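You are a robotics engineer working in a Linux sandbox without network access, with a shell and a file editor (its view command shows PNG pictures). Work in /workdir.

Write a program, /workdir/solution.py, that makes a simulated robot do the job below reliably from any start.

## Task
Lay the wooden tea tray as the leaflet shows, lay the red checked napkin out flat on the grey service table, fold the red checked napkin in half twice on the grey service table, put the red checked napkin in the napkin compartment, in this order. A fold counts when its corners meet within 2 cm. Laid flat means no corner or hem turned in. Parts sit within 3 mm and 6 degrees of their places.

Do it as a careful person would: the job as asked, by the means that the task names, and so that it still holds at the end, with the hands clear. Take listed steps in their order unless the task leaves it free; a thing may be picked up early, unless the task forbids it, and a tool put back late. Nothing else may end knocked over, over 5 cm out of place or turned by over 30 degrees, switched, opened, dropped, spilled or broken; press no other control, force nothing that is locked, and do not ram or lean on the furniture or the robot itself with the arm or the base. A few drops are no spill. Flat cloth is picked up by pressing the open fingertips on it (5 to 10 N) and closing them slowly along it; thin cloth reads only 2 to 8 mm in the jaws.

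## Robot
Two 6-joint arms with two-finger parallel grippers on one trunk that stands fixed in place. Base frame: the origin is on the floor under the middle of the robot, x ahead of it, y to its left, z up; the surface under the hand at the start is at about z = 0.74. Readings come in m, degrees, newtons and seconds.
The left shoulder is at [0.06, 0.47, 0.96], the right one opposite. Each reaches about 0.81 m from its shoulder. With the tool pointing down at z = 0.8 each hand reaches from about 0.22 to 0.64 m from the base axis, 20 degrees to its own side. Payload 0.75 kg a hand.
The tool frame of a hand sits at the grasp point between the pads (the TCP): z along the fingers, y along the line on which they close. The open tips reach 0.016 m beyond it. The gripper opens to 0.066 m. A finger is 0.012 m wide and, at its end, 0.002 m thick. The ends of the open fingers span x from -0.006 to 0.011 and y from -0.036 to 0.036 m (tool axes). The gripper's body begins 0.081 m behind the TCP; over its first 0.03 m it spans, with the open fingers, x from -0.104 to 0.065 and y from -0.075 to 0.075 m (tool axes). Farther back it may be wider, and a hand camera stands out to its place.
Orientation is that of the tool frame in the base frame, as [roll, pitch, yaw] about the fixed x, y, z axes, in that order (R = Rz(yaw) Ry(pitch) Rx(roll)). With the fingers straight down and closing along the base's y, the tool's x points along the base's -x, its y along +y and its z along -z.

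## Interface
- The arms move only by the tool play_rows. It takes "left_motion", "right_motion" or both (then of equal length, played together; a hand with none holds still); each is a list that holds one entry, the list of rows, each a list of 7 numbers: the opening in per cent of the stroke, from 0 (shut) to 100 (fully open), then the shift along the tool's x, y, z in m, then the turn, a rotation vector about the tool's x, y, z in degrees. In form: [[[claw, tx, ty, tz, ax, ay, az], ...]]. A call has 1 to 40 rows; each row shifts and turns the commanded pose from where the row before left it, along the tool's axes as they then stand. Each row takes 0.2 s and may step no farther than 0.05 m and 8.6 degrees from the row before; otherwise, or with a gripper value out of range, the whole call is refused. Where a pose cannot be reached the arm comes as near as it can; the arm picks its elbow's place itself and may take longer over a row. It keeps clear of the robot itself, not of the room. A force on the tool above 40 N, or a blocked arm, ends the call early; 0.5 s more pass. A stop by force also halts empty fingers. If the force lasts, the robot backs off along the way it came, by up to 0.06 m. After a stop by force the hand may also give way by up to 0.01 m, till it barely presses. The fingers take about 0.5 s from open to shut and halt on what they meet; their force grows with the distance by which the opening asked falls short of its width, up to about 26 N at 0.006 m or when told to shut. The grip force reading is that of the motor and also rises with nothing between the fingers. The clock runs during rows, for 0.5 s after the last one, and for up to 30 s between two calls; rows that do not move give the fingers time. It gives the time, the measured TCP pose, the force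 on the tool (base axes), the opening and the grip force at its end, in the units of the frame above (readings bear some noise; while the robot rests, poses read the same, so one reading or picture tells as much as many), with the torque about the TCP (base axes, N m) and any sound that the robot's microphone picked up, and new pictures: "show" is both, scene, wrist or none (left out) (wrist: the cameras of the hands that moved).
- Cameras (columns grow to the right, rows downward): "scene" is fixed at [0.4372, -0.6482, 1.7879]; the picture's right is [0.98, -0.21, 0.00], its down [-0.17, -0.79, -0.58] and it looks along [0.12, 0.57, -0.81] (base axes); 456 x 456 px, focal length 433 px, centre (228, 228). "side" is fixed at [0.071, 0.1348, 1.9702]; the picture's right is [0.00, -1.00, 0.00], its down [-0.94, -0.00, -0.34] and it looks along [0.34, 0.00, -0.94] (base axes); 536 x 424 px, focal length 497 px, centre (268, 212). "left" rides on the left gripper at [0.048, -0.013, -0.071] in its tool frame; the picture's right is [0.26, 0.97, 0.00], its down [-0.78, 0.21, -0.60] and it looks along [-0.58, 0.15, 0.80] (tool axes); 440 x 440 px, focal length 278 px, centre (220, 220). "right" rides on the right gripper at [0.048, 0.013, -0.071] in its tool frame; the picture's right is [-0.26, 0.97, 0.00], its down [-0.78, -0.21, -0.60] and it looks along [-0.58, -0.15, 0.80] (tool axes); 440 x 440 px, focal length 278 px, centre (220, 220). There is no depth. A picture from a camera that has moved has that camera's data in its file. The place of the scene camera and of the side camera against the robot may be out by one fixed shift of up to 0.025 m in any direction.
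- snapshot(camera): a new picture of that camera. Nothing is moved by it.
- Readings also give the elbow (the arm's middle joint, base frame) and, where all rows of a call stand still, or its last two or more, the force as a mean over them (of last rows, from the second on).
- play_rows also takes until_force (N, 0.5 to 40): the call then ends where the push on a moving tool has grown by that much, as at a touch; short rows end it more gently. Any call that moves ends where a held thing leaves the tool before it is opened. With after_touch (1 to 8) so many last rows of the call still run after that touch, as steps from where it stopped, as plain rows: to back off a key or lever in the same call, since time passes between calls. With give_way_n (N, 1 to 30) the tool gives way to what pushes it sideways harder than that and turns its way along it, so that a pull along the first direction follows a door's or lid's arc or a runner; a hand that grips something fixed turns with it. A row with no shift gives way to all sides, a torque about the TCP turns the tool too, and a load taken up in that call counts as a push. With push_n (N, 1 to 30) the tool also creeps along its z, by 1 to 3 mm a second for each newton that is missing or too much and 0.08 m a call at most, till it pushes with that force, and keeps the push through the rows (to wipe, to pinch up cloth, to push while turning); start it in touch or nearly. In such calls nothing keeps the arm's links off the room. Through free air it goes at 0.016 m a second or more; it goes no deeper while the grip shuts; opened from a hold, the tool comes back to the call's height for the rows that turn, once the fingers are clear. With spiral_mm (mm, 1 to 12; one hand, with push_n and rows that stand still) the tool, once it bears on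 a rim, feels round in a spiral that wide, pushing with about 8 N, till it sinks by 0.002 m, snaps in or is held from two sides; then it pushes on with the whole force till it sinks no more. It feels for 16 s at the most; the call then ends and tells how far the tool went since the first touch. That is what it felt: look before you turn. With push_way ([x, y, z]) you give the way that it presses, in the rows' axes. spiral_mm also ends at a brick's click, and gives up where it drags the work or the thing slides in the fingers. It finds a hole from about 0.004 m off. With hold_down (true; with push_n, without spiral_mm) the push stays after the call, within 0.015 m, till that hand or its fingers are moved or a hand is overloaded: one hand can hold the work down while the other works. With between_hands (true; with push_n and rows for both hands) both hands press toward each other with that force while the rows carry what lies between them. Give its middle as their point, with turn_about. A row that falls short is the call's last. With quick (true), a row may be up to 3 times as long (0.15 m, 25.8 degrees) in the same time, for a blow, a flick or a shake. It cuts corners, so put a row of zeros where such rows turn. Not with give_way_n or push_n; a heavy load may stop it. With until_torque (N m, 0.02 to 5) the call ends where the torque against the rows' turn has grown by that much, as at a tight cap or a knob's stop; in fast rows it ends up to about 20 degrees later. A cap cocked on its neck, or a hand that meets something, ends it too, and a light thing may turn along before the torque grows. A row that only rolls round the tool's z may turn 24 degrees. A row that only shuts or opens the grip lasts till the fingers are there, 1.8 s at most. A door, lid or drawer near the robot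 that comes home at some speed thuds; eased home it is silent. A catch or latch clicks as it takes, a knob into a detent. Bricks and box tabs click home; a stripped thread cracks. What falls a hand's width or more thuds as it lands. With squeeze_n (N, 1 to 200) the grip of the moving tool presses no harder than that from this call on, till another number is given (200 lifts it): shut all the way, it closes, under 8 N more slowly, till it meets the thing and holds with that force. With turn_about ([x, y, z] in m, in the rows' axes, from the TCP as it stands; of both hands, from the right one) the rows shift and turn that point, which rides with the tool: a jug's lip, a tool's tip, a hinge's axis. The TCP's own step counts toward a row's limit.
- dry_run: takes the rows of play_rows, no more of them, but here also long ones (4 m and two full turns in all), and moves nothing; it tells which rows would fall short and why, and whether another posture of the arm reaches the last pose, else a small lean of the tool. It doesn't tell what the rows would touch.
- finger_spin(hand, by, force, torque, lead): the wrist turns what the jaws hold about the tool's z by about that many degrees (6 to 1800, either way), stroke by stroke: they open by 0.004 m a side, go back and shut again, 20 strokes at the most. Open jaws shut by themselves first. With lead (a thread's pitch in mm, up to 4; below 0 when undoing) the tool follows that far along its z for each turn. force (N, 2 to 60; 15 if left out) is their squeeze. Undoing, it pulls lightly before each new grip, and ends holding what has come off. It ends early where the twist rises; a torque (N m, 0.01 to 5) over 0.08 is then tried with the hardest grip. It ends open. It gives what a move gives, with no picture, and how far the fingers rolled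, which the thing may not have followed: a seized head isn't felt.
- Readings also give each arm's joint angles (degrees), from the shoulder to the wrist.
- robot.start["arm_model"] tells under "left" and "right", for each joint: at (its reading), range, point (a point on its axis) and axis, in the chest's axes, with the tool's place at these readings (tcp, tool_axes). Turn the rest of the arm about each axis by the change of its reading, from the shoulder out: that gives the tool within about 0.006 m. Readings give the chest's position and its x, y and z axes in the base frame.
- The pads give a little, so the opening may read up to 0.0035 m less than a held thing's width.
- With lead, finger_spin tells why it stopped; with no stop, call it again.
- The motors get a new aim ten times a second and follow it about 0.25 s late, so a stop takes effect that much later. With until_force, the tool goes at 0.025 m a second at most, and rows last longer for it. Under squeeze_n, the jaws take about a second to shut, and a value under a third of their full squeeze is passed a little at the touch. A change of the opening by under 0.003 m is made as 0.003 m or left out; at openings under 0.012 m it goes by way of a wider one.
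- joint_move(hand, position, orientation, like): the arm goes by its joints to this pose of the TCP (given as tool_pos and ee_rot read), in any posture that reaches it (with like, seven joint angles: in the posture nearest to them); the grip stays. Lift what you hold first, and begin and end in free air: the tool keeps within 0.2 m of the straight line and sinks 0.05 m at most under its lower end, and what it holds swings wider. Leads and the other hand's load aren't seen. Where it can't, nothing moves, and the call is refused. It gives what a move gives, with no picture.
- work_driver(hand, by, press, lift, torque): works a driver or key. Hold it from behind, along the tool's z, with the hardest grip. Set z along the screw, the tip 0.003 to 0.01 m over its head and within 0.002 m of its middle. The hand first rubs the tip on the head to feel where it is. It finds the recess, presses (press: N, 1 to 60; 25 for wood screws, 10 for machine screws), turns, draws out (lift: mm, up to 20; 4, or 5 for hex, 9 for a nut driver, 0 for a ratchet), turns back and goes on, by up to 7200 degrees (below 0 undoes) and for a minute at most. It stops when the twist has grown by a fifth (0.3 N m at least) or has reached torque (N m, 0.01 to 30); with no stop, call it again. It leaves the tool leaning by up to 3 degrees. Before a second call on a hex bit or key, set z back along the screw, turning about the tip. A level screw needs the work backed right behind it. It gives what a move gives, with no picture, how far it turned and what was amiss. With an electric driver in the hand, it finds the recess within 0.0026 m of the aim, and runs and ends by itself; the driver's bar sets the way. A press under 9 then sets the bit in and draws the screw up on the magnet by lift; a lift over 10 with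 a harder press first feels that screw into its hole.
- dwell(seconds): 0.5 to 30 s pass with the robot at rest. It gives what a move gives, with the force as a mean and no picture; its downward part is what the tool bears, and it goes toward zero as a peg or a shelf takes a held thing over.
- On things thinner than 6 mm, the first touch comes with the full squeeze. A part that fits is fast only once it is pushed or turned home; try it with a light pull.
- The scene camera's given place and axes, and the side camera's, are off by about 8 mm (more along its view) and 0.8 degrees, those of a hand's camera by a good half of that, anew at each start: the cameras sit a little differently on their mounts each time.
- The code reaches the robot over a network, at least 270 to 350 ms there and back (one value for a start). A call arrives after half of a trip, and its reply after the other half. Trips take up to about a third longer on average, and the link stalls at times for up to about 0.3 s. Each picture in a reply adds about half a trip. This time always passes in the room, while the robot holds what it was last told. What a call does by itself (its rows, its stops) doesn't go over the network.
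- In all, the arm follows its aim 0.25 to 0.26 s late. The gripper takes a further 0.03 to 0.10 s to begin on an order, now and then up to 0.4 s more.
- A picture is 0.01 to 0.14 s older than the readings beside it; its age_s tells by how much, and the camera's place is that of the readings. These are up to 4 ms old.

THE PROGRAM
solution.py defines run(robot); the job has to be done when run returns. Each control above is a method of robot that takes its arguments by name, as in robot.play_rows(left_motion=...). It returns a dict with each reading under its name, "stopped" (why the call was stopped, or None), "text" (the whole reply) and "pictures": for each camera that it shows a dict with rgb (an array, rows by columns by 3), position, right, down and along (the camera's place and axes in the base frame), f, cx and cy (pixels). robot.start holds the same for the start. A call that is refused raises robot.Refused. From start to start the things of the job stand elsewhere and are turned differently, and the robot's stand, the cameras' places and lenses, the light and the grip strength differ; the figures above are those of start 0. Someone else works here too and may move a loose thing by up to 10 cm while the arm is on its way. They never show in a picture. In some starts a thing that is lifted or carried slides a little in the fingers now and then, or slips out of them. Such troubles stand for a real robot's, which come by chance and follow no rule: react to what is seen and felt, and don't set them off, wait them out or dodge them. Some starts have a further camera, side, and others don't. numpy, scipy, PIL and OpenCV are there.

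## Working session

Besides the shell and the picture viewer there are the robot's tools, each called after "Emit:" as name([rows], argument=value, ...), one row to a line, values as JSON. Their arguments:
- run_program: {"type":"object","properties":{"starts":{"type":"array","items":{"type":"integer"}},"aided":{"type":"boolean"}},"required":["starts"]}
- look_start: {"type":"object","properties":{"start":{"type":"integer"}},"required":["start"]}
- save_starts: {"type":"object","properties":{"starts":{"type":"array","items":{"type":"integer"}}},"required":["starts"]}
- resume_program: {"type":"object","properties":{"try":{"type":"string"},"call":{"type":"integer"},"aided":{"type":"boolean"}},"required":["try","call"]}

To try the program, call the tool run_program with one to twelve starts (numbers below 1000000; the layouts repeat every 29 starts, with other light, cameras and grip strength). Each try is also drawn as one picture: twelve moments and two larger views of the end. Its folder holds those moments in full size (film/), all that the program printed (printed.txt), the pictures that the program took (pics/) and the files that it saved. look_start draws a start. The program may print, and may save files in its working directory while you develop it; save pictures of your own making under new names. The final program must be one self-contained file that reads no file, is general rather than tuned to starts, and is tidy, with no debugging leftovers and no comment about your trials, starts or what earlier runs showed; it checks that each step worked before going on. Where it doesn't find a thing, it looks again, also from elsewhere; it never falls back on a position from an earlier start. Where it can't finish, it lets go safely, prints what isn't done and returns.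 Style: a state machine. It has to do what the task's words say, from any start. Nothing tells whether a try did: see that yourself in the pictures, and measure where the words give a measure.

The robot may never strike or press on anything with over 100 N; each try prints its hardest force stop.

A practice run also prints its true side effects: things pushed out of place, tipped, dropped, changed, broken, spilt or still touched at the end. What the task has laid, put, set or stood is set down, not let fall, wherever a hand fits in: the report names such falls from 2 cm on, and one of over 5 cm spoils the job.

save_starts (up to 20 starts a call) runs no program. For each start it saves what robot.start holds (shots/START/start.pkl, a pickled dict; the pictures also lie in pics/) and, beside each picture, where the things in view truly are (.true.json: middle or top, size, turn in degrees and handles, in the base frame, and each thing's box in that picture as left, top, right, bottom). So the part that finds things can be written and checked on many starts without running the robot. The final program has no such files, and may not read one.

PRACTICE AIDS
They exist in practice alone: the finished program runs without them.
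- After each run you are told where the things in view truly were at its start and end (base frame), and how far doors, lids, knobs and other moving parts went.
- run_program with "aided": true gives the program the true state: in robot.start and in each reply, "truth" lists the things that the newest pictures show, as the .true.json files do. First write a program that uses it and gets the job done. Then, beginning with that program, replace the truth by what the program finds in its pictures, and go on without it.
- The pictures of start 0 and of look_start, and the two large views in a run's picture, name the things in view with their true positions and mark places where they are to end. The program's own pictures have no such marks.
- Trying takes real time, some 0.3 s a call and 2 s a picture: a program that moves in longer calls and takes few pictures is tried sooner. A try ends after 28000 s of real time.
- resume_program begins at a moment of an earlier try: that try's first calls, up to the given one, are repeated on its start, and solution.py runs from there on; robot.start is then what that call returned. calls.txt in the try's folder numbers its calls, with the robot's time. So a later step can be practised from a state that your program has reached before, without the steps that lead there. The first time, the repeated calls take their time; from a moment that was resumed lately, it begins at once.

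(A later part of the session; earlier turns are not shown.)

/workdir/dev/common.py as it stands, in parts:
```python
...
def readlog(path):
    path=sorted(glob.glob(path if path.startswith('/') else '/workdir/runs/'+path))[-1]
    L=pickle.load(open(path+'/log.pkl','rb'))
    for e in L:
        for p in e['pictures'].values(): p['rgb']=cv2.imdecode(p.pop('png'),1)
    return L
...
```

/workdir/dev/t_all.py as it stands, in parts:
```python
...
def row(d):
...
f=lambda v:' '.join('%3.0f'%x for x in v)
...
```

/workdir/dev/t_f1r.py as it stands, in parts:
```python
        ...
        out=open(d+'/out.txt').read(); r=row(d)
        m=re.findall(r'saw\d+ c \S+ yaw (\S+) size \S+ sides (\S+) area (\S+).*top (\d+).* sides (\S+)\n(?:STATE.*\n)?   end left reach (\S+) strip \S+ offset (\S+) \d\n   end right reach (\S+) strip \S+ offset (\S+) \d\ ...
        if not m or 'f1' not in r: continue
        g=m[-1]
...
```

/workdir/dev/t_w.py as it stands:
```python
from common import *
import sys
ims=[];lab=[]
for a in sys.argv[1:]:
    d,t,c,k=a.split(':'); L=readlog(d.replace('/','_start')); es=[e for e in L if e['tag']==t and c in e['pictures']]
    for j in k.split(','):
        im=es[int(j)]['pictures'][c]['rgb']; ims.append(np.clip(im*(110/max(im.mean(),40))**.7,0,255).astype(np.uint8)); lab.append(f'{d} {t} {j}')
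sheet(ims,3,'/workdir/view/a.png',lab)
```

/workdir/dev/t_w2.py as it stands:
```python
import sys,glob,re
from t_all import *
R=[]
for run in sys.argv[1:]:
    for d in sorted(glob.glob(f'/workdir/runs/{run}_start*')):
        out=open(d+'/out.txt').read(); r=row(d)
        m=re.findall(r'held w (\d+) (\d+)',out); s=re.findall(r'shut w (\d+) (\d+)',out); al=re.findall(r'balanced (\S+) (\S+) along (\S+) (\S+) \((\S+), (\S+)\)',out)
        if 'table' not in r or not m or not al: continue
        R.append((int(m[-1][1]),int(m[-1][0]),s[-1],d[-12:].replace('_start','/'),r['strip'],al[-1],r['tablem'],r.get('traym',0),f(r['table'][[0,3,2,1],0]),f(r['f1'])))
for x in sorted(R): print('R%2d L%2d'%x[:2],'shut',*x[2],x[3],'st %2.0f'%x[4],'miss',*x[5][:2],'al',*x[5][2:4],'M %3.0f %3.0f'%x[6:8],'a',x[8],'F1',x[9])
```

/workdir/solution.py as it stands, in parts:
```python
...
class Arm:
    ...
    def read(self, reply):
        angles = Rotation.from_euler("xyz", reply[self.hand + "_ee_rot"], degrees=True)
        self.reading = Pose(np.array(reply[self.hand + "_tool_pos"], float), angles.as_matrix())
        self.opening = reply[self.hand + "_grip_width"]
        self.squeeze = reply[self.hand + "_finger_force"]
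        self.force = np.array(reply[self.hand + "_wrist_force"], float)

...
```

```bash
cd /workdir/dev; python3 t_w2.py 040 041 042 043 044 045 046 047 2>&1 | cut -c1-170; cat t_stage.py | head -40
```

```text
R14 L17 shut 17 31 041/209 st  6 miss 0.5 -1.0 al 0.5 1.2 M 170   0 a  72 -95 -40  63 F1  -8  14  -8  12
R16 L16 shut 16 21 043/224 st 14 miss -1.5 2.6 al 1.0 0.2 M  26  17 a   3   7   3 -14 F1  -1   8  -1   8
R16 L16 shut 34 36 047/217 st  3 miss -1.0 6.3 al 0.3 1.6 M 220   0 a  84 -92 -68  77 F1 -10  14 -22  14
R18 L16 shut 35 21 044/224 st 14 miss 0.5 -0.5 al 0.8 -0.6 M  20  11 a  -4   6   7  -8 F1  -4   5  -2   7
R18 L18 shut 18 46 045/230 st 12 miss -1.2 0.0 al 1.4 -1.0 M  14  20 a   5  -1  -0  -3 F1  -8   6  -1   6
R18 L21 shut 24 18 041/230 st 14 miss -0.2 0.4 al 0.9 -0.4 M  16  18 a   4   3   3 -11 F1  -9   4   0   5
R18 L37 shut 40 18 045/206 st 14 miss 0.8 0.2 al 0.3 0.6 M  42  36 a -17  -1  16   2 F1  -8   5   0   5
R19 L15 shut 34 43 045/207 st 14 miss -0.5 1.8 al 1.2 0.7 M  12  10 a   1  -2   6  -6 F1  -7   4  -1   4
R20 L16 shut 16 20 041/231 st 16 miss -0.2 1.7 al 0.4 2.0 M  43  40 a -27   6  16   5 F1  -6  -5   6   1
R20 L18 shut 65 20 047/206 st 14 miss -0.2 4.5 al -0.8 2.6 M  30  24 a -14  15   3  -5 F1  -8   6   0   5
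R21 L16 shut 28 44 040/224 st 15 miss -0.5 3.0 al 0.7 1.6 M  12  16 a   3  -4   5  -4 F1  -3   6   0   6
R21 L16 shut 28 46 045/224 st 12 miss -0.7 0.2 al -0.5 0.2 M  13  16 a   2  -2  -1   0 F1  -6   6  -1   5
R21 L21 shut 21 24 045/213 st 14 miss -1.0 2.0 al 0.1 1.4 M   9   8 a  -1  -3   6  -1 F1  -8   3  -2   5
R21 L21 shut 21 49 040/228 st 14 miss 1.5 -3.6 al -2.0 1.9 M  11  12 a  -1  -4   4   1 F1  -5   2  -1   7
R21 L26 shut 42 34 043/218 st 16 miss -1.2 0.4 al 1.8 2.2 M  24  22 a   3 -10  13  -6 F1  -2   6   1   9
R22 L14 shut 18 22 047/203 st 14 miss -1.0 1.2 al 0.5 2.0 M   9  10 a   3   0   1  -4 F1  -5   5   0   6
R22 L18 shut 18 22 044/206 st 16 miss 0.3 -0.4 al -0.8 0.5 M  15  10 a  -8  -1   5   3 F1  -5   6   1   5
R22 L18 shut 18 24 041/212 st 15 miss 0.0 0.6 al 1.5 -1.4 M  15  13 a   4   2   1  -6 F1  -7   1   5   5
R22 L19 shut 19 24 045/210 st 14 miss -1.0 0.2 al -0.6 1.6 M   9  10 a  -2  -2   6  -2 F1  -7   4   2   5
R23 L23 shut 47 42 044/218 st 14 miss 0.3 3.2 al -0.2 1.9 M  19  22 a   2  -6  -5   9 F1  -9   3   1   6
R24 L17 shut 37 27 045/221 st 12 miss 0.0 2.6 al -1.0 0.3 M  10   8 a   2  -2   2  -3 F1 -10   7  -1   5
R24 L18 shut 28 38 044/204 st 12 miss 0.5 1.7 al 0.6 0.3 M  17  16 a  -4  -4  10  -2 F1  -8   5  -2   5
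R24 L18 shut 64 28 044/217 st 14 miss 0.0 2.3 al 0.3 1.1 M  18  17 a  -4  -9   8   4 F1 -13   4   3   3
R24 L19 shut 19 24 044/210 st 15 miss -0.5 1.2 al 0.2 1.9 M  15  12 a   1  -8   7  -0 F1  -5   5   1   6
R24 L20 shut 24 27 047/221 st 10 miss 0.0 3.2 al -0.7 -0.4 M  47 119 a  29   4 -17 -15 F1  -7  11  -6   7
R24 L21 shut 21 28 047/230 st 12 miss -1.2 3.0 al 2.3 2.0 M  12  16 a   3  -2  -1  -1 F1  -9   4  -3   4
R24 L22 shut 36 26 041/215 st 14 miss -0.5 0.7 al -0.5 -0.7 M  13  15 a   3  -8   4   1 F1  -7   4   0   4
R24 L24 shut 24 29 043/212 st 18 miss 0.3 2.8 al 0.9 2.0 M  27  28 a  -9 -10  17   1 F1  -5   4   4   6
R25 L15 shut 62 31 047/207 st 20 miss -0.5 3.1 al 1.5 1.1 M  34  10 a  -4   6  14 -17 F1  -8   4  -3   4
R26 L18 shut 18 31 047/218 st 14 miss -1.7 -0.1 al 1.9 0.5 M  14   7 a  -3   1   3  -1 F1  -9   2   0   7
R26 L21 shut 23 26 041/218 st 14 miss 0.0 2.9 al 0.4 0.4 M  15  25 a   5  -0   1  -6 F1 -10   2   5   5
R26 L21 shut 23 31 045/218 st 14 miss -1.5 1.6 al 2.2 0.5 M  15  19 a   3  -2   2  -3 F1 -11   2   4   4
R28 L20 shut 24 24 040/231 st 14 miss -0.5 2.0 al 0.4 2.1 M  17  22 a  -2  -0   1   2 F1 -10   1   3   1
R32 L16 shut 22 34 043/217 st 12 miss -0.5 1.9 al 1.4 1.2 M  15  16 a  -2  -4  -1   6 F1  -7   9  -7   9
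R33 L21 shut 21 36 043/213 st 16 miss -0.5 2.8 al -0.6 3.0 M   9   7 a  -2   4   2  -3 F1  -4   6  -1   8
R34 L17 shut 17 41 043/221 st 12 miss 0.0 4.1 al 1.9 0.3 M  42  41 a  -2  12  -7  -3 F1  -3  14  -9  13
R34 L17 shut 36 36 040/229 st 16 miss -0.7 2.7 al -0.9 1.6 M  10  12 a  -3  -1   5  -0 F1  -8   5  -3  11
R35 L16 shut 30 39 047/224 st 13 miss -0.5 5.7 al -0.8 3.3 M  10   6 a   2   3   0  -5 F1  -6   5  -2   5
R35 L18 shut 18 38 045/204 st 12 miss -1.0 1.6 al 0.1 0.1 M  10  12 a  -1   3   1  -4 F1  -9   5  -3   5
R35 L18 shut 21 38 041/228 st 14 miss -1.5 2.2 al -1.0 2.8 M  14  21 a   5   2  -1  -7 F1  -4   3   1   7
R36 L14 shut 18 43 045/203 st 12 miss -2.0 2.5 al 1.1 2.3 M  10  13 a   2   0  -1  -2 F1  -7   5  -3   5
R36 L16 shut 36 40 040/217 st 14 miss -1.0 2.3 al 0.8 -0.0 M  16   8 a  -4  -4   7   1 F1 -10   4   3   4
R37 L16 shut 26 45 044/212 st 14 miss -0.2 2.5 al 0.5 2.5 M  14   7 a  -6   4   4  -2 F1  -7   1   0   5
R37 L17 shut 44 37 044/221 st 12 miss 0.8 -0.0 al 0.4 0.9 M  24   0 a  14   1  -8  -8 F1  -7   7  -2   5
R37 L20 shut 20 41 041/221 st 10 miss 0.3 2.3 al -0.9 -1.3 M  12  18 a   5  -1   1  -5 F1  -7   9  -3   6
R37 L21 shut 23 41 041/224 st 10 miss -1.0 3.4 al 0.8 2.5 M  14  16 a   6  -1  -2  -3 F1  -5   6  -5   6
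R38 L18 shut 32 46 043/204 st 14 miss -0.7 3.9 al -0.4 0.9 M  20  17 a   9   1  -1  -9 F1  -4   7  -1   6
R38 L18 shut 35 46 047/204 st 14 miss -0.7 4.5 al 2.1 2.1 M  12  11 a  -2   5   1  -4 F1  -7   5  -1   5
R38 L19 shut 24 46 043/210 st 15 miss -1.2 4.3 al -0.3 2.3 M  10  15 a   1   4   1  -6 F1  -4   6   1   7
R38 L21 shut 24 43 045/212 st 12 miss 1.3 4.2 al 0.8 2.4 M   9  17 a   0   1   2  -4 F1  -7   2  -1   5
R38 L22 shut 30 46 047/210 st 15 miss -0.5 0.9 al 0.2 2.2 M  11  12 a   2  -6   4   0 F1  -7   5   0   5
R39 L18 shut 51 42 044/213 st 14 miss -1.2 2.4 al 1.7 0.9 M  22  22 a  -1 -14   8   7 F1  -8   2  -1   4
R40 L14 shut 32 47 044/203 st 13 miss -0.2 4.1 al -0.1 1.6 M   9  11 a   2  -3   3  -2 F1  -9   6  -2   6
R40 L15 shut 28 40 041/207 st 14 miss -0.2 3.0 al -1.0 0.1 M   9   9 a   1  -3   4  -2 F1  -8   4  -2   5
R40 L15 shut 40 45 043/206 st 18 miss 0.3 4.0 al -0.3 2.1 M  17  17 a   3 -10   4   3 F1  -1   8   1   8
R40 L16 shut 16 40 045/217 st 13 miss -1.0 1.2 al -0.5 0.5 M  10  16 a   4  -2   1  -2 F1  -9   5  -2   6
R40 L18 shut 31 37 040/227 st 15 miss -1.5 2.9 al 1.1 0.9 M  24   9 a -14   7   9  -1 F1  -2   7  -2  13
R40 L20 shut 22 48 041/217 st 12 miss -1.0 1.6 al 0.6 0.7 M  13  22 a   7  -2  -1  -3 F1 -10   5  -3   6
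R40 L21 shut 26 45 047/212 st 13 miss -1.7 3.9 al 1.7 1.3 M  12   7 a  -1  -2   4  -0 F1  -8   1   0   5
R40 L22 shut 25 40 043/207 st 15 miss -0.2 5.1 al -2.0 2.0 M  10  13 a   4  -1   2  -5 F1  -6   6  -1   6
R42 L18 shut 18 46 044/230 st 12 miss -1.5 1.4 al 0.6 1.5 M  19  21 a   3   9  -2 -10 F1  -8   4  -1   5
R42 L18 shut 18 51 047/213 st 14 miss -1.0 3.9 al 3.0 3.1 M  10   9 a  -3   4   3  -4 F1 -10   3   0   4
R42 L18 shut 36 47 040/218 st 14 miss 2.8 0.1 al -0.6 1.6 M  10  13 a   4  -2   1  -3 F1 -10   2   2   6
R43 L18 shut 18 50 041/203 st 13 miss -1.2 2.4 al -0.1 1.6 M   8  14 a  -2   4   0  -3 F1  -7   5  -2   5
R43 L19 shut 34 47 044/207 st 15 miss 0.8 4.0 al 0.6 0.4 M   6   8 a   1  -2  -0   2 F1  -5   5  -1   6
R43 L22 shut 22 47 043/203 st 14 miss -2.2 0.3 al -0.5 0.7 M  13  15 a   5   2  -1  -5 F1  -4   8  -3   6
R44 L17 shut 39 46 040/215 st 14 miss 0.5 3.2 al 0.2 2.3 M   8   5 a   0  -2   3  -2 F1  -6   5   0   5
R46 L18 shut 18 53 040/230 st 14 miss -0.2 2.7 al 0.9 1.0 M  11  19 a  -0   0   1  -2 F1 -10   5   2   5
R46 L18 shut 28 46 043/230 st 13 miss 0.3 0.4 al -1.6 -1.0 M  13  15 a   4   1  -3  -2 F1  -4   8  -5   7
R48 L17 shut 27 48 040/221 st 14 miss -1.0 4.2 al -0.1 0.3 M  12  17 a   4  -1  -2  -1 F1  -9   8  -1   5
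"""corner offsets by stage, in the napkin's frame: a = toward the open side, b = away from the spine; relative to the corners' mean"""
import sys,glob,pickle,numpy as np
from common import *
def stages(d):
    L=pickle.load(open(d+'/log.pkl','rb')); S={}
    for e in L:
        N=[t for t in e.get('truth',[]) if t['name']=='red checked napkin']
        if N: S[e['tag']]=N[0]
    return S
def offs(N):
    C=np.array(N['own_corners'])[:,:2]; m=C.mean(0); dg=m-N['centre'][:2]; a=np.arctan2(dg[1],dg[0])-np.pi/4
    R=np.array([[np.cos(a),-np.sin(a)],[np.sin(a),np.cos(a)]]); return 1000*(C-m)@R
def mx(N): C=np.array(N['own_corners']); return 1000*np.linalg.norm(C[:,None]-C,axis=2).max()
if __name__=='__main__':
    A=[];names=[]
    for run in sys.argv[1:]:
        for d in sorted(glob.glob(f'/workdir/runs/{run}_start*')):
            S=stages(d); out=open(d+'/out.txt').read()
            if 'check_napkin' not in S or 'lower layer' in out: continue
            mid=S.get('check_turn') or S.get('take_napkin')
            st=[S['check_second_fold'],mid,S['check_napkin']]
            if mx(st[0])>28: continue
            A.append([offs(N) for N in st]); names.append(d[-12:])
    A=np.array(A); np.set_printoptions(precision=1,suppress=True)
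    print(len(A),'order 0 3 2 1')
    o=[0,3,2,1]
    for nm,X in (('table',A[:,0]),('wheel',A[:,1]),('tray',A[:,2]),('d wheel',A[:,1]-A[:,0]),('d stow',A[:,2]-A[:,1])):
        print('%8s'%nm,'a',X.mean(0)[o,0],'sd',X.std(0)[o,0],' b',X.mean(0)[o,1],'sd',X.std(0)[o,1],' 0-1 a %.1f sd %.1f'%((X[:,0,0]-X[:,1,0]).mean(),(X[:,0,0]-X[:,1,0]).std()))
```

```bash
cd /workdir/dev; python3 - <<'E'
from common import *
L=readlog('047_start217')
for i,e in enumerate(L):
    if e['pictures'] and e['tag'] in('check_first_fold','fold_again','check_second_fold'): print(i,e['tag'],list(e['pictures']))
E
python3 t_w.py 047/217:check_first_fold:right:0 047/217:fold_again:right:0 047/217:fold_again:left:0 047/212:check_first_fold:right:0 047/212:fold_again:right:0 047/212:fold_again:left:0; cat /workdir/runs/047_start217/out.txt | cut -c1-200
```

```text
36 check_first_fold ['right', 'left']
38 fold_again ['right', 'left']
44 fold_again ['left']
50 fold_again ['left']
52 fold_again ['left']
61 check_second_fold ['left']
62 check_second_fold ['left']
63 check_second_fold ['left']
64 check_second_fold ['left']
65 check_second_fold ['left']
66 check_second_fold ['left']
67 check_second_fold ['left']
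68 check_second_fold ['left']
69 check_second_fold ['left']
  saw10 c 385,89 yaw 9 size 329,331 sides 314,320,326,325 area 0.989 hid 0.02 | T c 386,87 top 2 open 1.0 sides 321,322,323,323
   drag left 131,135 0 by 64,-50
   drag right 131,-111 30 by 17,-54
  saw6 c 424,61 yaw -6 size 335,328 sides 321,324,326,322 area 0.984 hid 0.00 | T c 429,59 top 4 open 1.0 sides 318,323,322,320
   end left reach 9.5 strip 3.0 offset 2.8 1
   end right reach 19.0 strip 25.0 offset -7.5 1
   land -0.3 -0.2
   shut w 24 80 drift 0.6 2.0
  saw2 c 375,62 yaw -1 size 166,337 sides 163,320,160,319 area 0.504 hid 0.00 | T c 376,58 top 20 open 0.53 -10,14 | -22,14
   end left reach 13.5 strip 25.0 offset 1.0 1
   end right reach -3.0 strip 3.0 offset -3.2 1
   land 0.5 2.7
   balanced -1.0 6.3 along 0.3 1.6 (4, 20)
   shut w 34 36 drift -1.7 -0.4
   stripes 17,-25
   held w 16 16
  saw3 c 427,105 yaw 0 size 213,220 sides 216,154,159,219 area 0.308 hid 0.00 | T c 423,110 top 32 open 0.34 -186,-36 | -208,54 | 28,-88 MAX 220
check_second_fold: the napkin doesn't lie folded twice
  saw3 c 428,105 yaw 1 size 218,216 sides 214,154,159,220 area 0.307 hid 0.00 | T c 423,110 top 32 open 0.34 -186,-36 | -208,54 | 28,-88 MAX 220
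check_second_fold: the napkin doesn't lie folded twice
  saw3 c 428,106 yaw 1 size 219,218 sides 216,154,159,219 area 0.308 hid 0.00 | T c 423,110 top 32 open 0.34 -186,-36 | -208,54 | 28,-88 MAX 220
check_second_fold: the napkin doesn't lie folded twice
Not done: fold the napkin twice; put the napkin in its compartment
```

View /workdir/view/a.png

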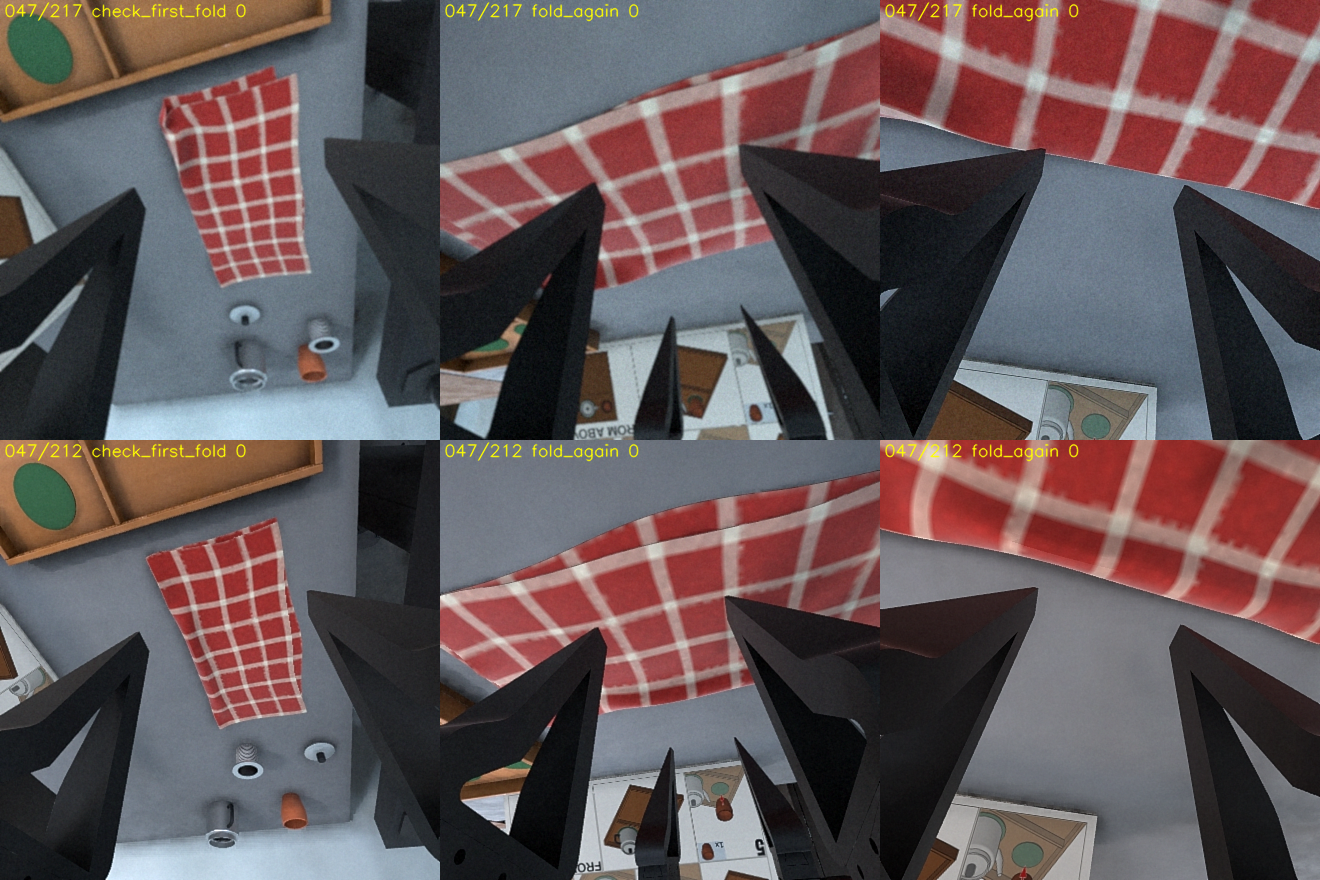

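```bash
cd /workdir/dev; cat > t_f1w.py <<'E'
import sys,glob,re
from t_all import *
R=[]
for run in sys.argv[1:]:
    for d in sorted(glob.glob(f'/workdir/runs/{run}_start*')):
        try: out=open(d+'/out.txt').read(); r=row(d)
        except Exception as e: continue
        s=re.findall(r'land (\S+) (\S+)\n   shut w (\d+) (\d+) drift (\S+) (\S+)',out)
        if 'f1' not in r or not s: continue
        top=re.findall(r'top (\d+) open 0.5',out)
        R.append((r['f1'][2]+r['f1'][0],d[-12:].replace('_start','/'),s[-1],r['f1'],r['strip'],r.get('tablem',0),r.get('traym',0),top[:1]))
for x in sorted(R,key=lambda x:x[0]): print(x[1],*x[2],'F1',f(x[3]),'st %2.0f M %3.0f %3.0f'%x[4:7],x[7])
E
python3 t_f1w.py 036 037 038 040 041 042 044 045 046 047 | cut -c1-150
```

```text
042/230 0.9 -1.5 24 24 0.6 -0.9 F1 -72  52  -1   0 st nan M   0   0 ['22']
042/213 -0.6 -0.5 18 24 -0.2 -1.7 F1 -39  31 -13   7 st nan M   0   0 ['26']
042/206 -1.2 0.0 18 22 1.0 -1.5 F1 -42  13   2  -9 st nan M   0   0 ['26']
047/217 -0.3 -0.2 24 80 0.6 2.0 F1 -10  14 -22  14 st  3 M 220   0 ['20']
041/209 -0.4 -1.4 17 24 -0.5 -1.0 F1  -8  14  -8  12 st  6 M 170   0 ['18']
042/218 -2.3 -1.3 39 16 -1.4 -1.6 F1 -14   5  -2   4 st nan M   0   0 ['18']
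042/217 1.3 1.6 18 18 0.3 -2.3 F1 -13   6  -2   5 st nan M   0   0 ['16']
046/221 -1.7 -0.5 20 20 -0.0 -2.0 F1 -10   7  -5   4 st nan M   0   0 ['15']
037/204 -1.3 0.7 24 24 1.0 -2.3 F1  -9   6  -5   6 st 12 M  12  14 ['15']
036/130 1.1 -1.8 21 24 -0.6 -1.2 F1 -10   5  -3   5 st 12 M  16  21 ['15']
037/207 0.6 -0.4 34 25 0.8 -1.3 F1  -9   4  -4   2 st 14 M  30  28 ['15']
037/213 -0.5 1.1 18 18 -0.4 -2.5 F1 -11   3  -2   3 st 12 M  17  13 ['15']
041/217 0.1 0.7 22 24 -0.0 -2.3 F1 -10   5  -3   6 st 12 M  13  22 ['15']
047/221 1.3 -1.2 24 41 0.2 -2.3 F1  -7  11  -6   7 st 10 M  47 119 ['14']
036/180 -0.6 -1.8 19 45 -1.1 -0.2 F1 -12   7   0   6 st 13 M   9   7 ['16']
037/203 -1.4 -1.1 18 18 -0.1 -1.1 F1  -8   6  -4   5 st 13 M  16   9 ['15']
045/204 0.9 0.7 18 24 -0.4 -1.2 F1  -9   5  -3   5 st 12 M  10  12 ['14']
046/204 -0.7 0.9 24 24 -0.0 -2.0 F1  -9   5  -3   6 st nan M   0   0 ['15']
046/217 0.6 0.1 22 20 -0.9 -1.4 F1 -10   5  -2   6 st nan M   0   0 ['15']
047/230 1.6 -1.0 18 18 -0.2 -1.8 F1  -9   4  -3   4 st 12 M  12  16 ['15']
036/188 -0.9 -1.7 19 19 0.1 -1.1 F1  -9   5  -2   6 st 14 M  15  14 ['15']
036/192 0.7 1.1 29 23 0.1 -2.4 F1  -8  10  -3   7 st 10 M  16  15 ['14']
040/229 0.0 -0.7 20 39 -0.5 -3.3 F1  -8   5  -3  11 st 16 M  10  12 ['15']
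044/203 0.9 -1.8 18 18 0.0 -1.5 F1  -9   6  -2   6 st 13 M   9  11 ['15']
045/217 -1.0 -1.7 24 30 -1.0 -0.4 F1  -9   5  -2   6 st 13 M  10  16 ['15']
045/221 -1.7 0.7 20 24 0.9 -1.3 F1 -10   7  -1   5 st 12 M  10   8 ['15']
046/213 -1.6 1.9 18 18 -0.1 -1.0 F1  -8   5  -3   6 st nan M   0   0 ['15']
047/207 -1.4 -0.7 22 19 1.3 -2.5 F1  -8   4  -3   4 st 20 M  34  10 ['15']
036/134 -1.5 -0.6 24 24 1.4 -1.6 F1  -9   2  -1   1 st 12 M  13  18 ['15']
038/204 1.0 -0.4 18 24 0.3 -1.2 F1  -7   6  -3   6 st 13 M 168   0 ['15']
038/209 -0.1 -0.8 17 27 0.5 -2.5 F1 -10   5   0   5 st 14 M  11  14 ['15']
040/221 -1.3 -0.5 24 24 -0.3 -1.1 F1  -9   8  -1   5 st 14 M  12  17 ['15']
041/207 1.1 -1.0 25 22 -0.0 -1.1 F1  -8   4  -2   5 st 14 M   9   9 ['15']
041/221 -0.2 -1.0 20 24 0.8 -2.6 F1  -7   9  -3   6 st 10 M  12  18 ['14']
041/224 -0.6 -0.5 23 28 0.5 -0.2 F1  -5   6  -5   6 st 10 M  14  16 ['16']
042/207 -0.6 -0.1 34 19 1.1 -1.3 F1  -6   6  -4   7 st nan M   0   0 ['15']
042/221 0.6 0.6 20 20 0.4 -1.7 F1  -3  11  -7   8 st nan M   0   0 ['15']
044/204 0.4 -1.5 18 28 0.1 -1.2 F1  -8   5  -2   5 st 12 M  17  16 ['15']
044/217 -0.2 -1.2 18 22 -0.4 -0.2 F1 -13   4   3   3 st 14 M  18  17 ['15']
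045/203 0.6 -0.8 29 32 -0.2 -0.2 F1  -7   5  -3   5 st 12 M  10  13 ['16']
045/213 0.6 -2.3 30 42 -0.9 -2.5 F1  -8   3  -2   5 st 14 M   9   8 ['15']
046/218 2.0 -1.0 21 21 1.1 -1.6 F1  -8   2  -2   7 st nan M   0   0 ['16']
047/213 0.8 -1.6 18 18 -0.1 -2.6 F1 -10   3   0   4 st 14 M  10   9 ['15']
037/206 0.7 -0.3 27 30 1.0 -1.7 F1  -6   6  -3   6 st 14 M  11  16 ['14']
038/207 -0.2 0.2 19 22 -0.7 -1.5 F1  -8   4  -1   4 st 14 M   8  14 ['15']
038/211 0.7 -0.4 51 20 -0.7 -3.1 F1  -5   7  -4   8 st 12 M  38  29 ['15']
041/203 -0.2 -1.2 29 18 0.1 -1.1 F1  -7   5  -2   5 st 13 M   8  14 ['15']
041/230 0.7 -1.0 24 18 0.9 -0.3 F1  -9   4   0   5 st 14 M  16  18 ['15']
042/203 -1.7 -0.1 14 22 -1.0 -0.8 F1  -6   7  -3   5 st nan M   0   0 ['15']
044/213 -2.2 -2.4 30 30 -0.1 -0.8 F1  -8   2  -1   4 st 14 M  22  22 ['15']
044/221 2.0 -0.2 27 31 -0.3 -2.2 F1  -7   7  -2   5 st 12 M  24   0 ['15']
044/230 -0.4 0.9 32 24 0.2 -2.1 F1  -8   4  -1   5 st 12 M  19  21 ['15']
045/230 0.3 0.2 24 21 -0.5 -2.1 F1  -8   6  -1   6 st 12 M  14  20 ['15']
046/203 -1.6 -0.2 18 18 -1.0 -0.8 F1  -7   5  -2   4 st nan M   0   0 ['15']
046/230 -1.0 -1.9 24 21 -0.4 -1.5 F1  -8   7  -1   7 st nan M   0   0 ['15']
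047/218 -0.3 0.2 26 21 -0.6 -0.8 F1  -9   2   0   7 st 14 M  14   7 ['14']
/036/15 0.7 -0.8 22 22 0.6 -1.4 F1  -8   2   0   6 st 14 M   9   9 ['15']
037/209 -0.6 -1.0 24 20 0.4 -2.7 F1 -10   4   2   3 st 14 M  15  12 ['15']
038/213 -0.3 0.1 24 21 -1.2 -1.8 F1  -8   2   0   3 st 14 M  11  12 ['15']
040/218 -0.7 1.2 29 39 -0.2 -2.0 F1 -10   2   2   6 st 14 M  10  13 ['15']
040/230 0.7 -0.7 24 24 0.0 -1.7 F1 -10   5   2   5 st 14 M  11  19 ['16']
042/212 0.0 -1.0 22 21 0.3 -2.0 F1 -11   0   3   4 st nan M   0   0 ['15']
044/218 2.1 -0.1 31 34 -0.5 -2.3 F1  -9   3   1   6 st 14 M  19  22 ['15']
045/206 0.9 0.5 30 22 0.1 -1.2 F1  -8   5   0   5 st 14 M  42  36 ['16']
045/207 1.1 -0.8 31 22 0.9 -0.2 F1  -7   4  -1   4 st 14 M  12  10 ['15']
045/212 1.5 -1.0 24 22 0.5 -2.2 F1  -7   2  -1   5 st 12 M   9  17 ['14']
046/207 0.4 -0.9 34 25 -0.1 -0.3 F1  -6   5  -2   5 st nan M   0   0 ['15']
047/204 0.2 0.2 18 18 1.0 -0.9 F1  -7   5  -1   5 st 14 M  12  11 ['15']
047/206 -1.9 -1.2 32 22 0.2 -0.5 F1  -8   6   0   5 st 14 M  30  24 ['15']
047/212 -0.4 -1.3 18 29 -0.3 -1.5 F1  -8   1   0   5 st 13 M  12   7 ['15']
047/224 -0.2 -1.5 23 23 -0.2 -1.3 F1  -6   5  -2   5 st 13 M  10   6 ['15']
036/179 -0.5 -1.3 27 23 0.0 -0.4 F1  -7   2   0   5 st 12 M  14  19 ['15']
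037/211 0.3 0.7 24 26 -0.4 -1.3 F1  -5   4  -2   4 st 13 M  10   8 ['15']
038/169 1.0 -0.6 28 24 -0.4 1.0 F1  -6   4  -1   7 st 12 M  15   8 ['14']
038/203 -0.3 1.0 18 29 -0.2 -1.3 F1  -6   4  -1   4 st 14 M  10  11 ['14']
038/212 -1.4 -0.6 27 22 0.7 -2.7 F1  -7   2   0   5 st 12 M  12   9 ['15']
040/217 -0.0 -1.5 24 24 -0.1 -1.4 F1 -10   4   3   4 st 14 M  16   8 ['15']
040/231 -2.3 0.4 24 24 2.0 -0.8 F1 -10   1   3   1 st 14 M  17  22 ['16']
041/215 0.3 0.6 41 29 -0.9 -1.2 F1  -7   4   0   4 st 14 M  13  15 ['15']
042/210 0.7 0.9 19 30 0.1 -1.2 F1  -8   4   1   5 st nan M   0   0 ['15']
044/212 -0.4 0.7 18 19 0.1 -1.8 F1  -7   1   0   5 st 14 M  14   7 ['14']
045/218 -2.0 -1.8 21 23 -0.4 -1.7 F1 -11   2   4   4 st 14 M  15  19 ['15']
045/224 -1.0 -0.2 18 30 -0.7 -1.0 F1  -6   6  -1   5 st 12 M  13  16 ['15']
047/210 -1.8 2.2 24 24 0.1 -0.2 F1  -7   5   0   5 st 15 M  11  12 ['15']
/036/44 0.9 -2.1 22 19 0.1 -1.1 F1  -5   3  -1   6 st 14 M  14  13 ['15']
037/212 1.5 -2.4 22 29 -0.2 -1.3 F1  -5   4  -1   7 st 14 M  21   4 ['15']
038/210 -0.7 0.7 19 30 0.7 -1.6 F1  -6   2   0   5 st 16 M   9   6 ['15']
040/215 -1.1 -0.7 24 20 0.1 -2.3 F1  -6   5   0   5 st 14 M   8   5 ['15']
040/228 -0.0 0.5 18 18 0.0 -0.5 F1  -5   2  -1   7 st 14 M  11  12 ['14']
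042/224 0.3 -0.9 18 25 0.1 -0.8 F1  -3   8  -3   9 st nan M   0   0 ['16']
044/207 0.9 0.7 22 22 0.2 -0.1 F1  -5   5  -1   6 st 15 M   6   8 ['15']
044/224 -1.0 0.8 25 25 0.4 -0.7 F1  -4   5  -2   7 st 14 M  20  11 ['15']
046/210 1.6 0.0 24 24 -0.6 -1.4 F1  -6   6   0   6 st nan M   0   0 ['15']
046/212 1.9 -1.1 22 29 -0.5 -1.5 F1  -6   3   0   6 st nan M   0   0 ['15']
046/224 0.1 0.2 18 23 -0.5 0.1 F1  -5   6  -1   5 st nan M   0   0 ['14']
041/218 -1.6 -1.0 21 23 0.1 -1.3 F1 -10   2   5   5 st 14 M  15  25 ['15']
045/210 -1.5 -1.1 19 32 -0.6 -0.9 F1  -7   4   2   5 st 14 M   9  10 ['15']
047/203 -0.1 0.6 43 18 -0.1 -0.3 F1  -5   5   0   6 st 14 M   9  10 ['16']
/036/38 2.2 1.0 26 31 -0.0 -2.5 F1  -6   2   2   5 st 13 M  11  13 ['15']
038/206 1.0 1.2 25 22 0.0 -1.8 F1  -5   6   1   5 st 17 M  46  31 ['15']
040/227 -0.1 0.8 22 31 0.5 -2.8 F1  -2   7  -2  13 st 15 M  24   9 ['15']
044/206 0.8 0.5 25 27 0.9 -0.5 F1  -5   6   1   5 st 16 M  15  10 ['16']
044/210 -0.4 1.7 24 19 0.5 -1.2 F1  -5   5   1   6 st 15 M  15  12 ['16']
037/205 0.7 1.3 44 37 -0.4 -0.7 F1  -6   3   3   6 st 15 M  10 255 ['16']
040/224 0.6 -1.0 23 23 0.4 0.9 F1  -3   6   0   6 st 15 M  12  16 ['15']
041/228 -0.3 -1.0 24 21 -1.1 -1.5 F1  -4   3   1   7 st 14 M  14  21 ['15']
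046/206 -0.4 1.1 25 22 -0.1 -2.1 F1  -5   5   2   4 st nan M   0   0 ['16']
037/210 -1.2 0.9 24 24 -0.5 -1.4 F1  -4   4   2   7 st 14 M  15  18 ['15']
037/214 -0.9 -2.3 22 24 -0.1 -1.2 F1  -3   7   1  12 st 16 M  11  13 ['15']
041/212 0.6 -0.7 19 19 -0.2 -1.9 F1  -7   1   5   5 st 15 M  15  13 ['15']
038/214 -0.4 1.4 24 24 0.2 -1.7 F1   0   5   0  14 st 12 M   9  16 ['15']
041/231 0.1 1.2 24 20 -1.4 -0.7 F1  -6  -5   6   1 st 16 M  43  40 ['15']
038/205 1.2 0.8 30 33 -0.5 -2.4 F1   1   2   3   4 st 20 M  40  35 ['33']
042/204 -0.5 -0.2 18 24 0.6 -2.1 F1  -9  -8  31  -6 st nan M   0   0 ['27']
```

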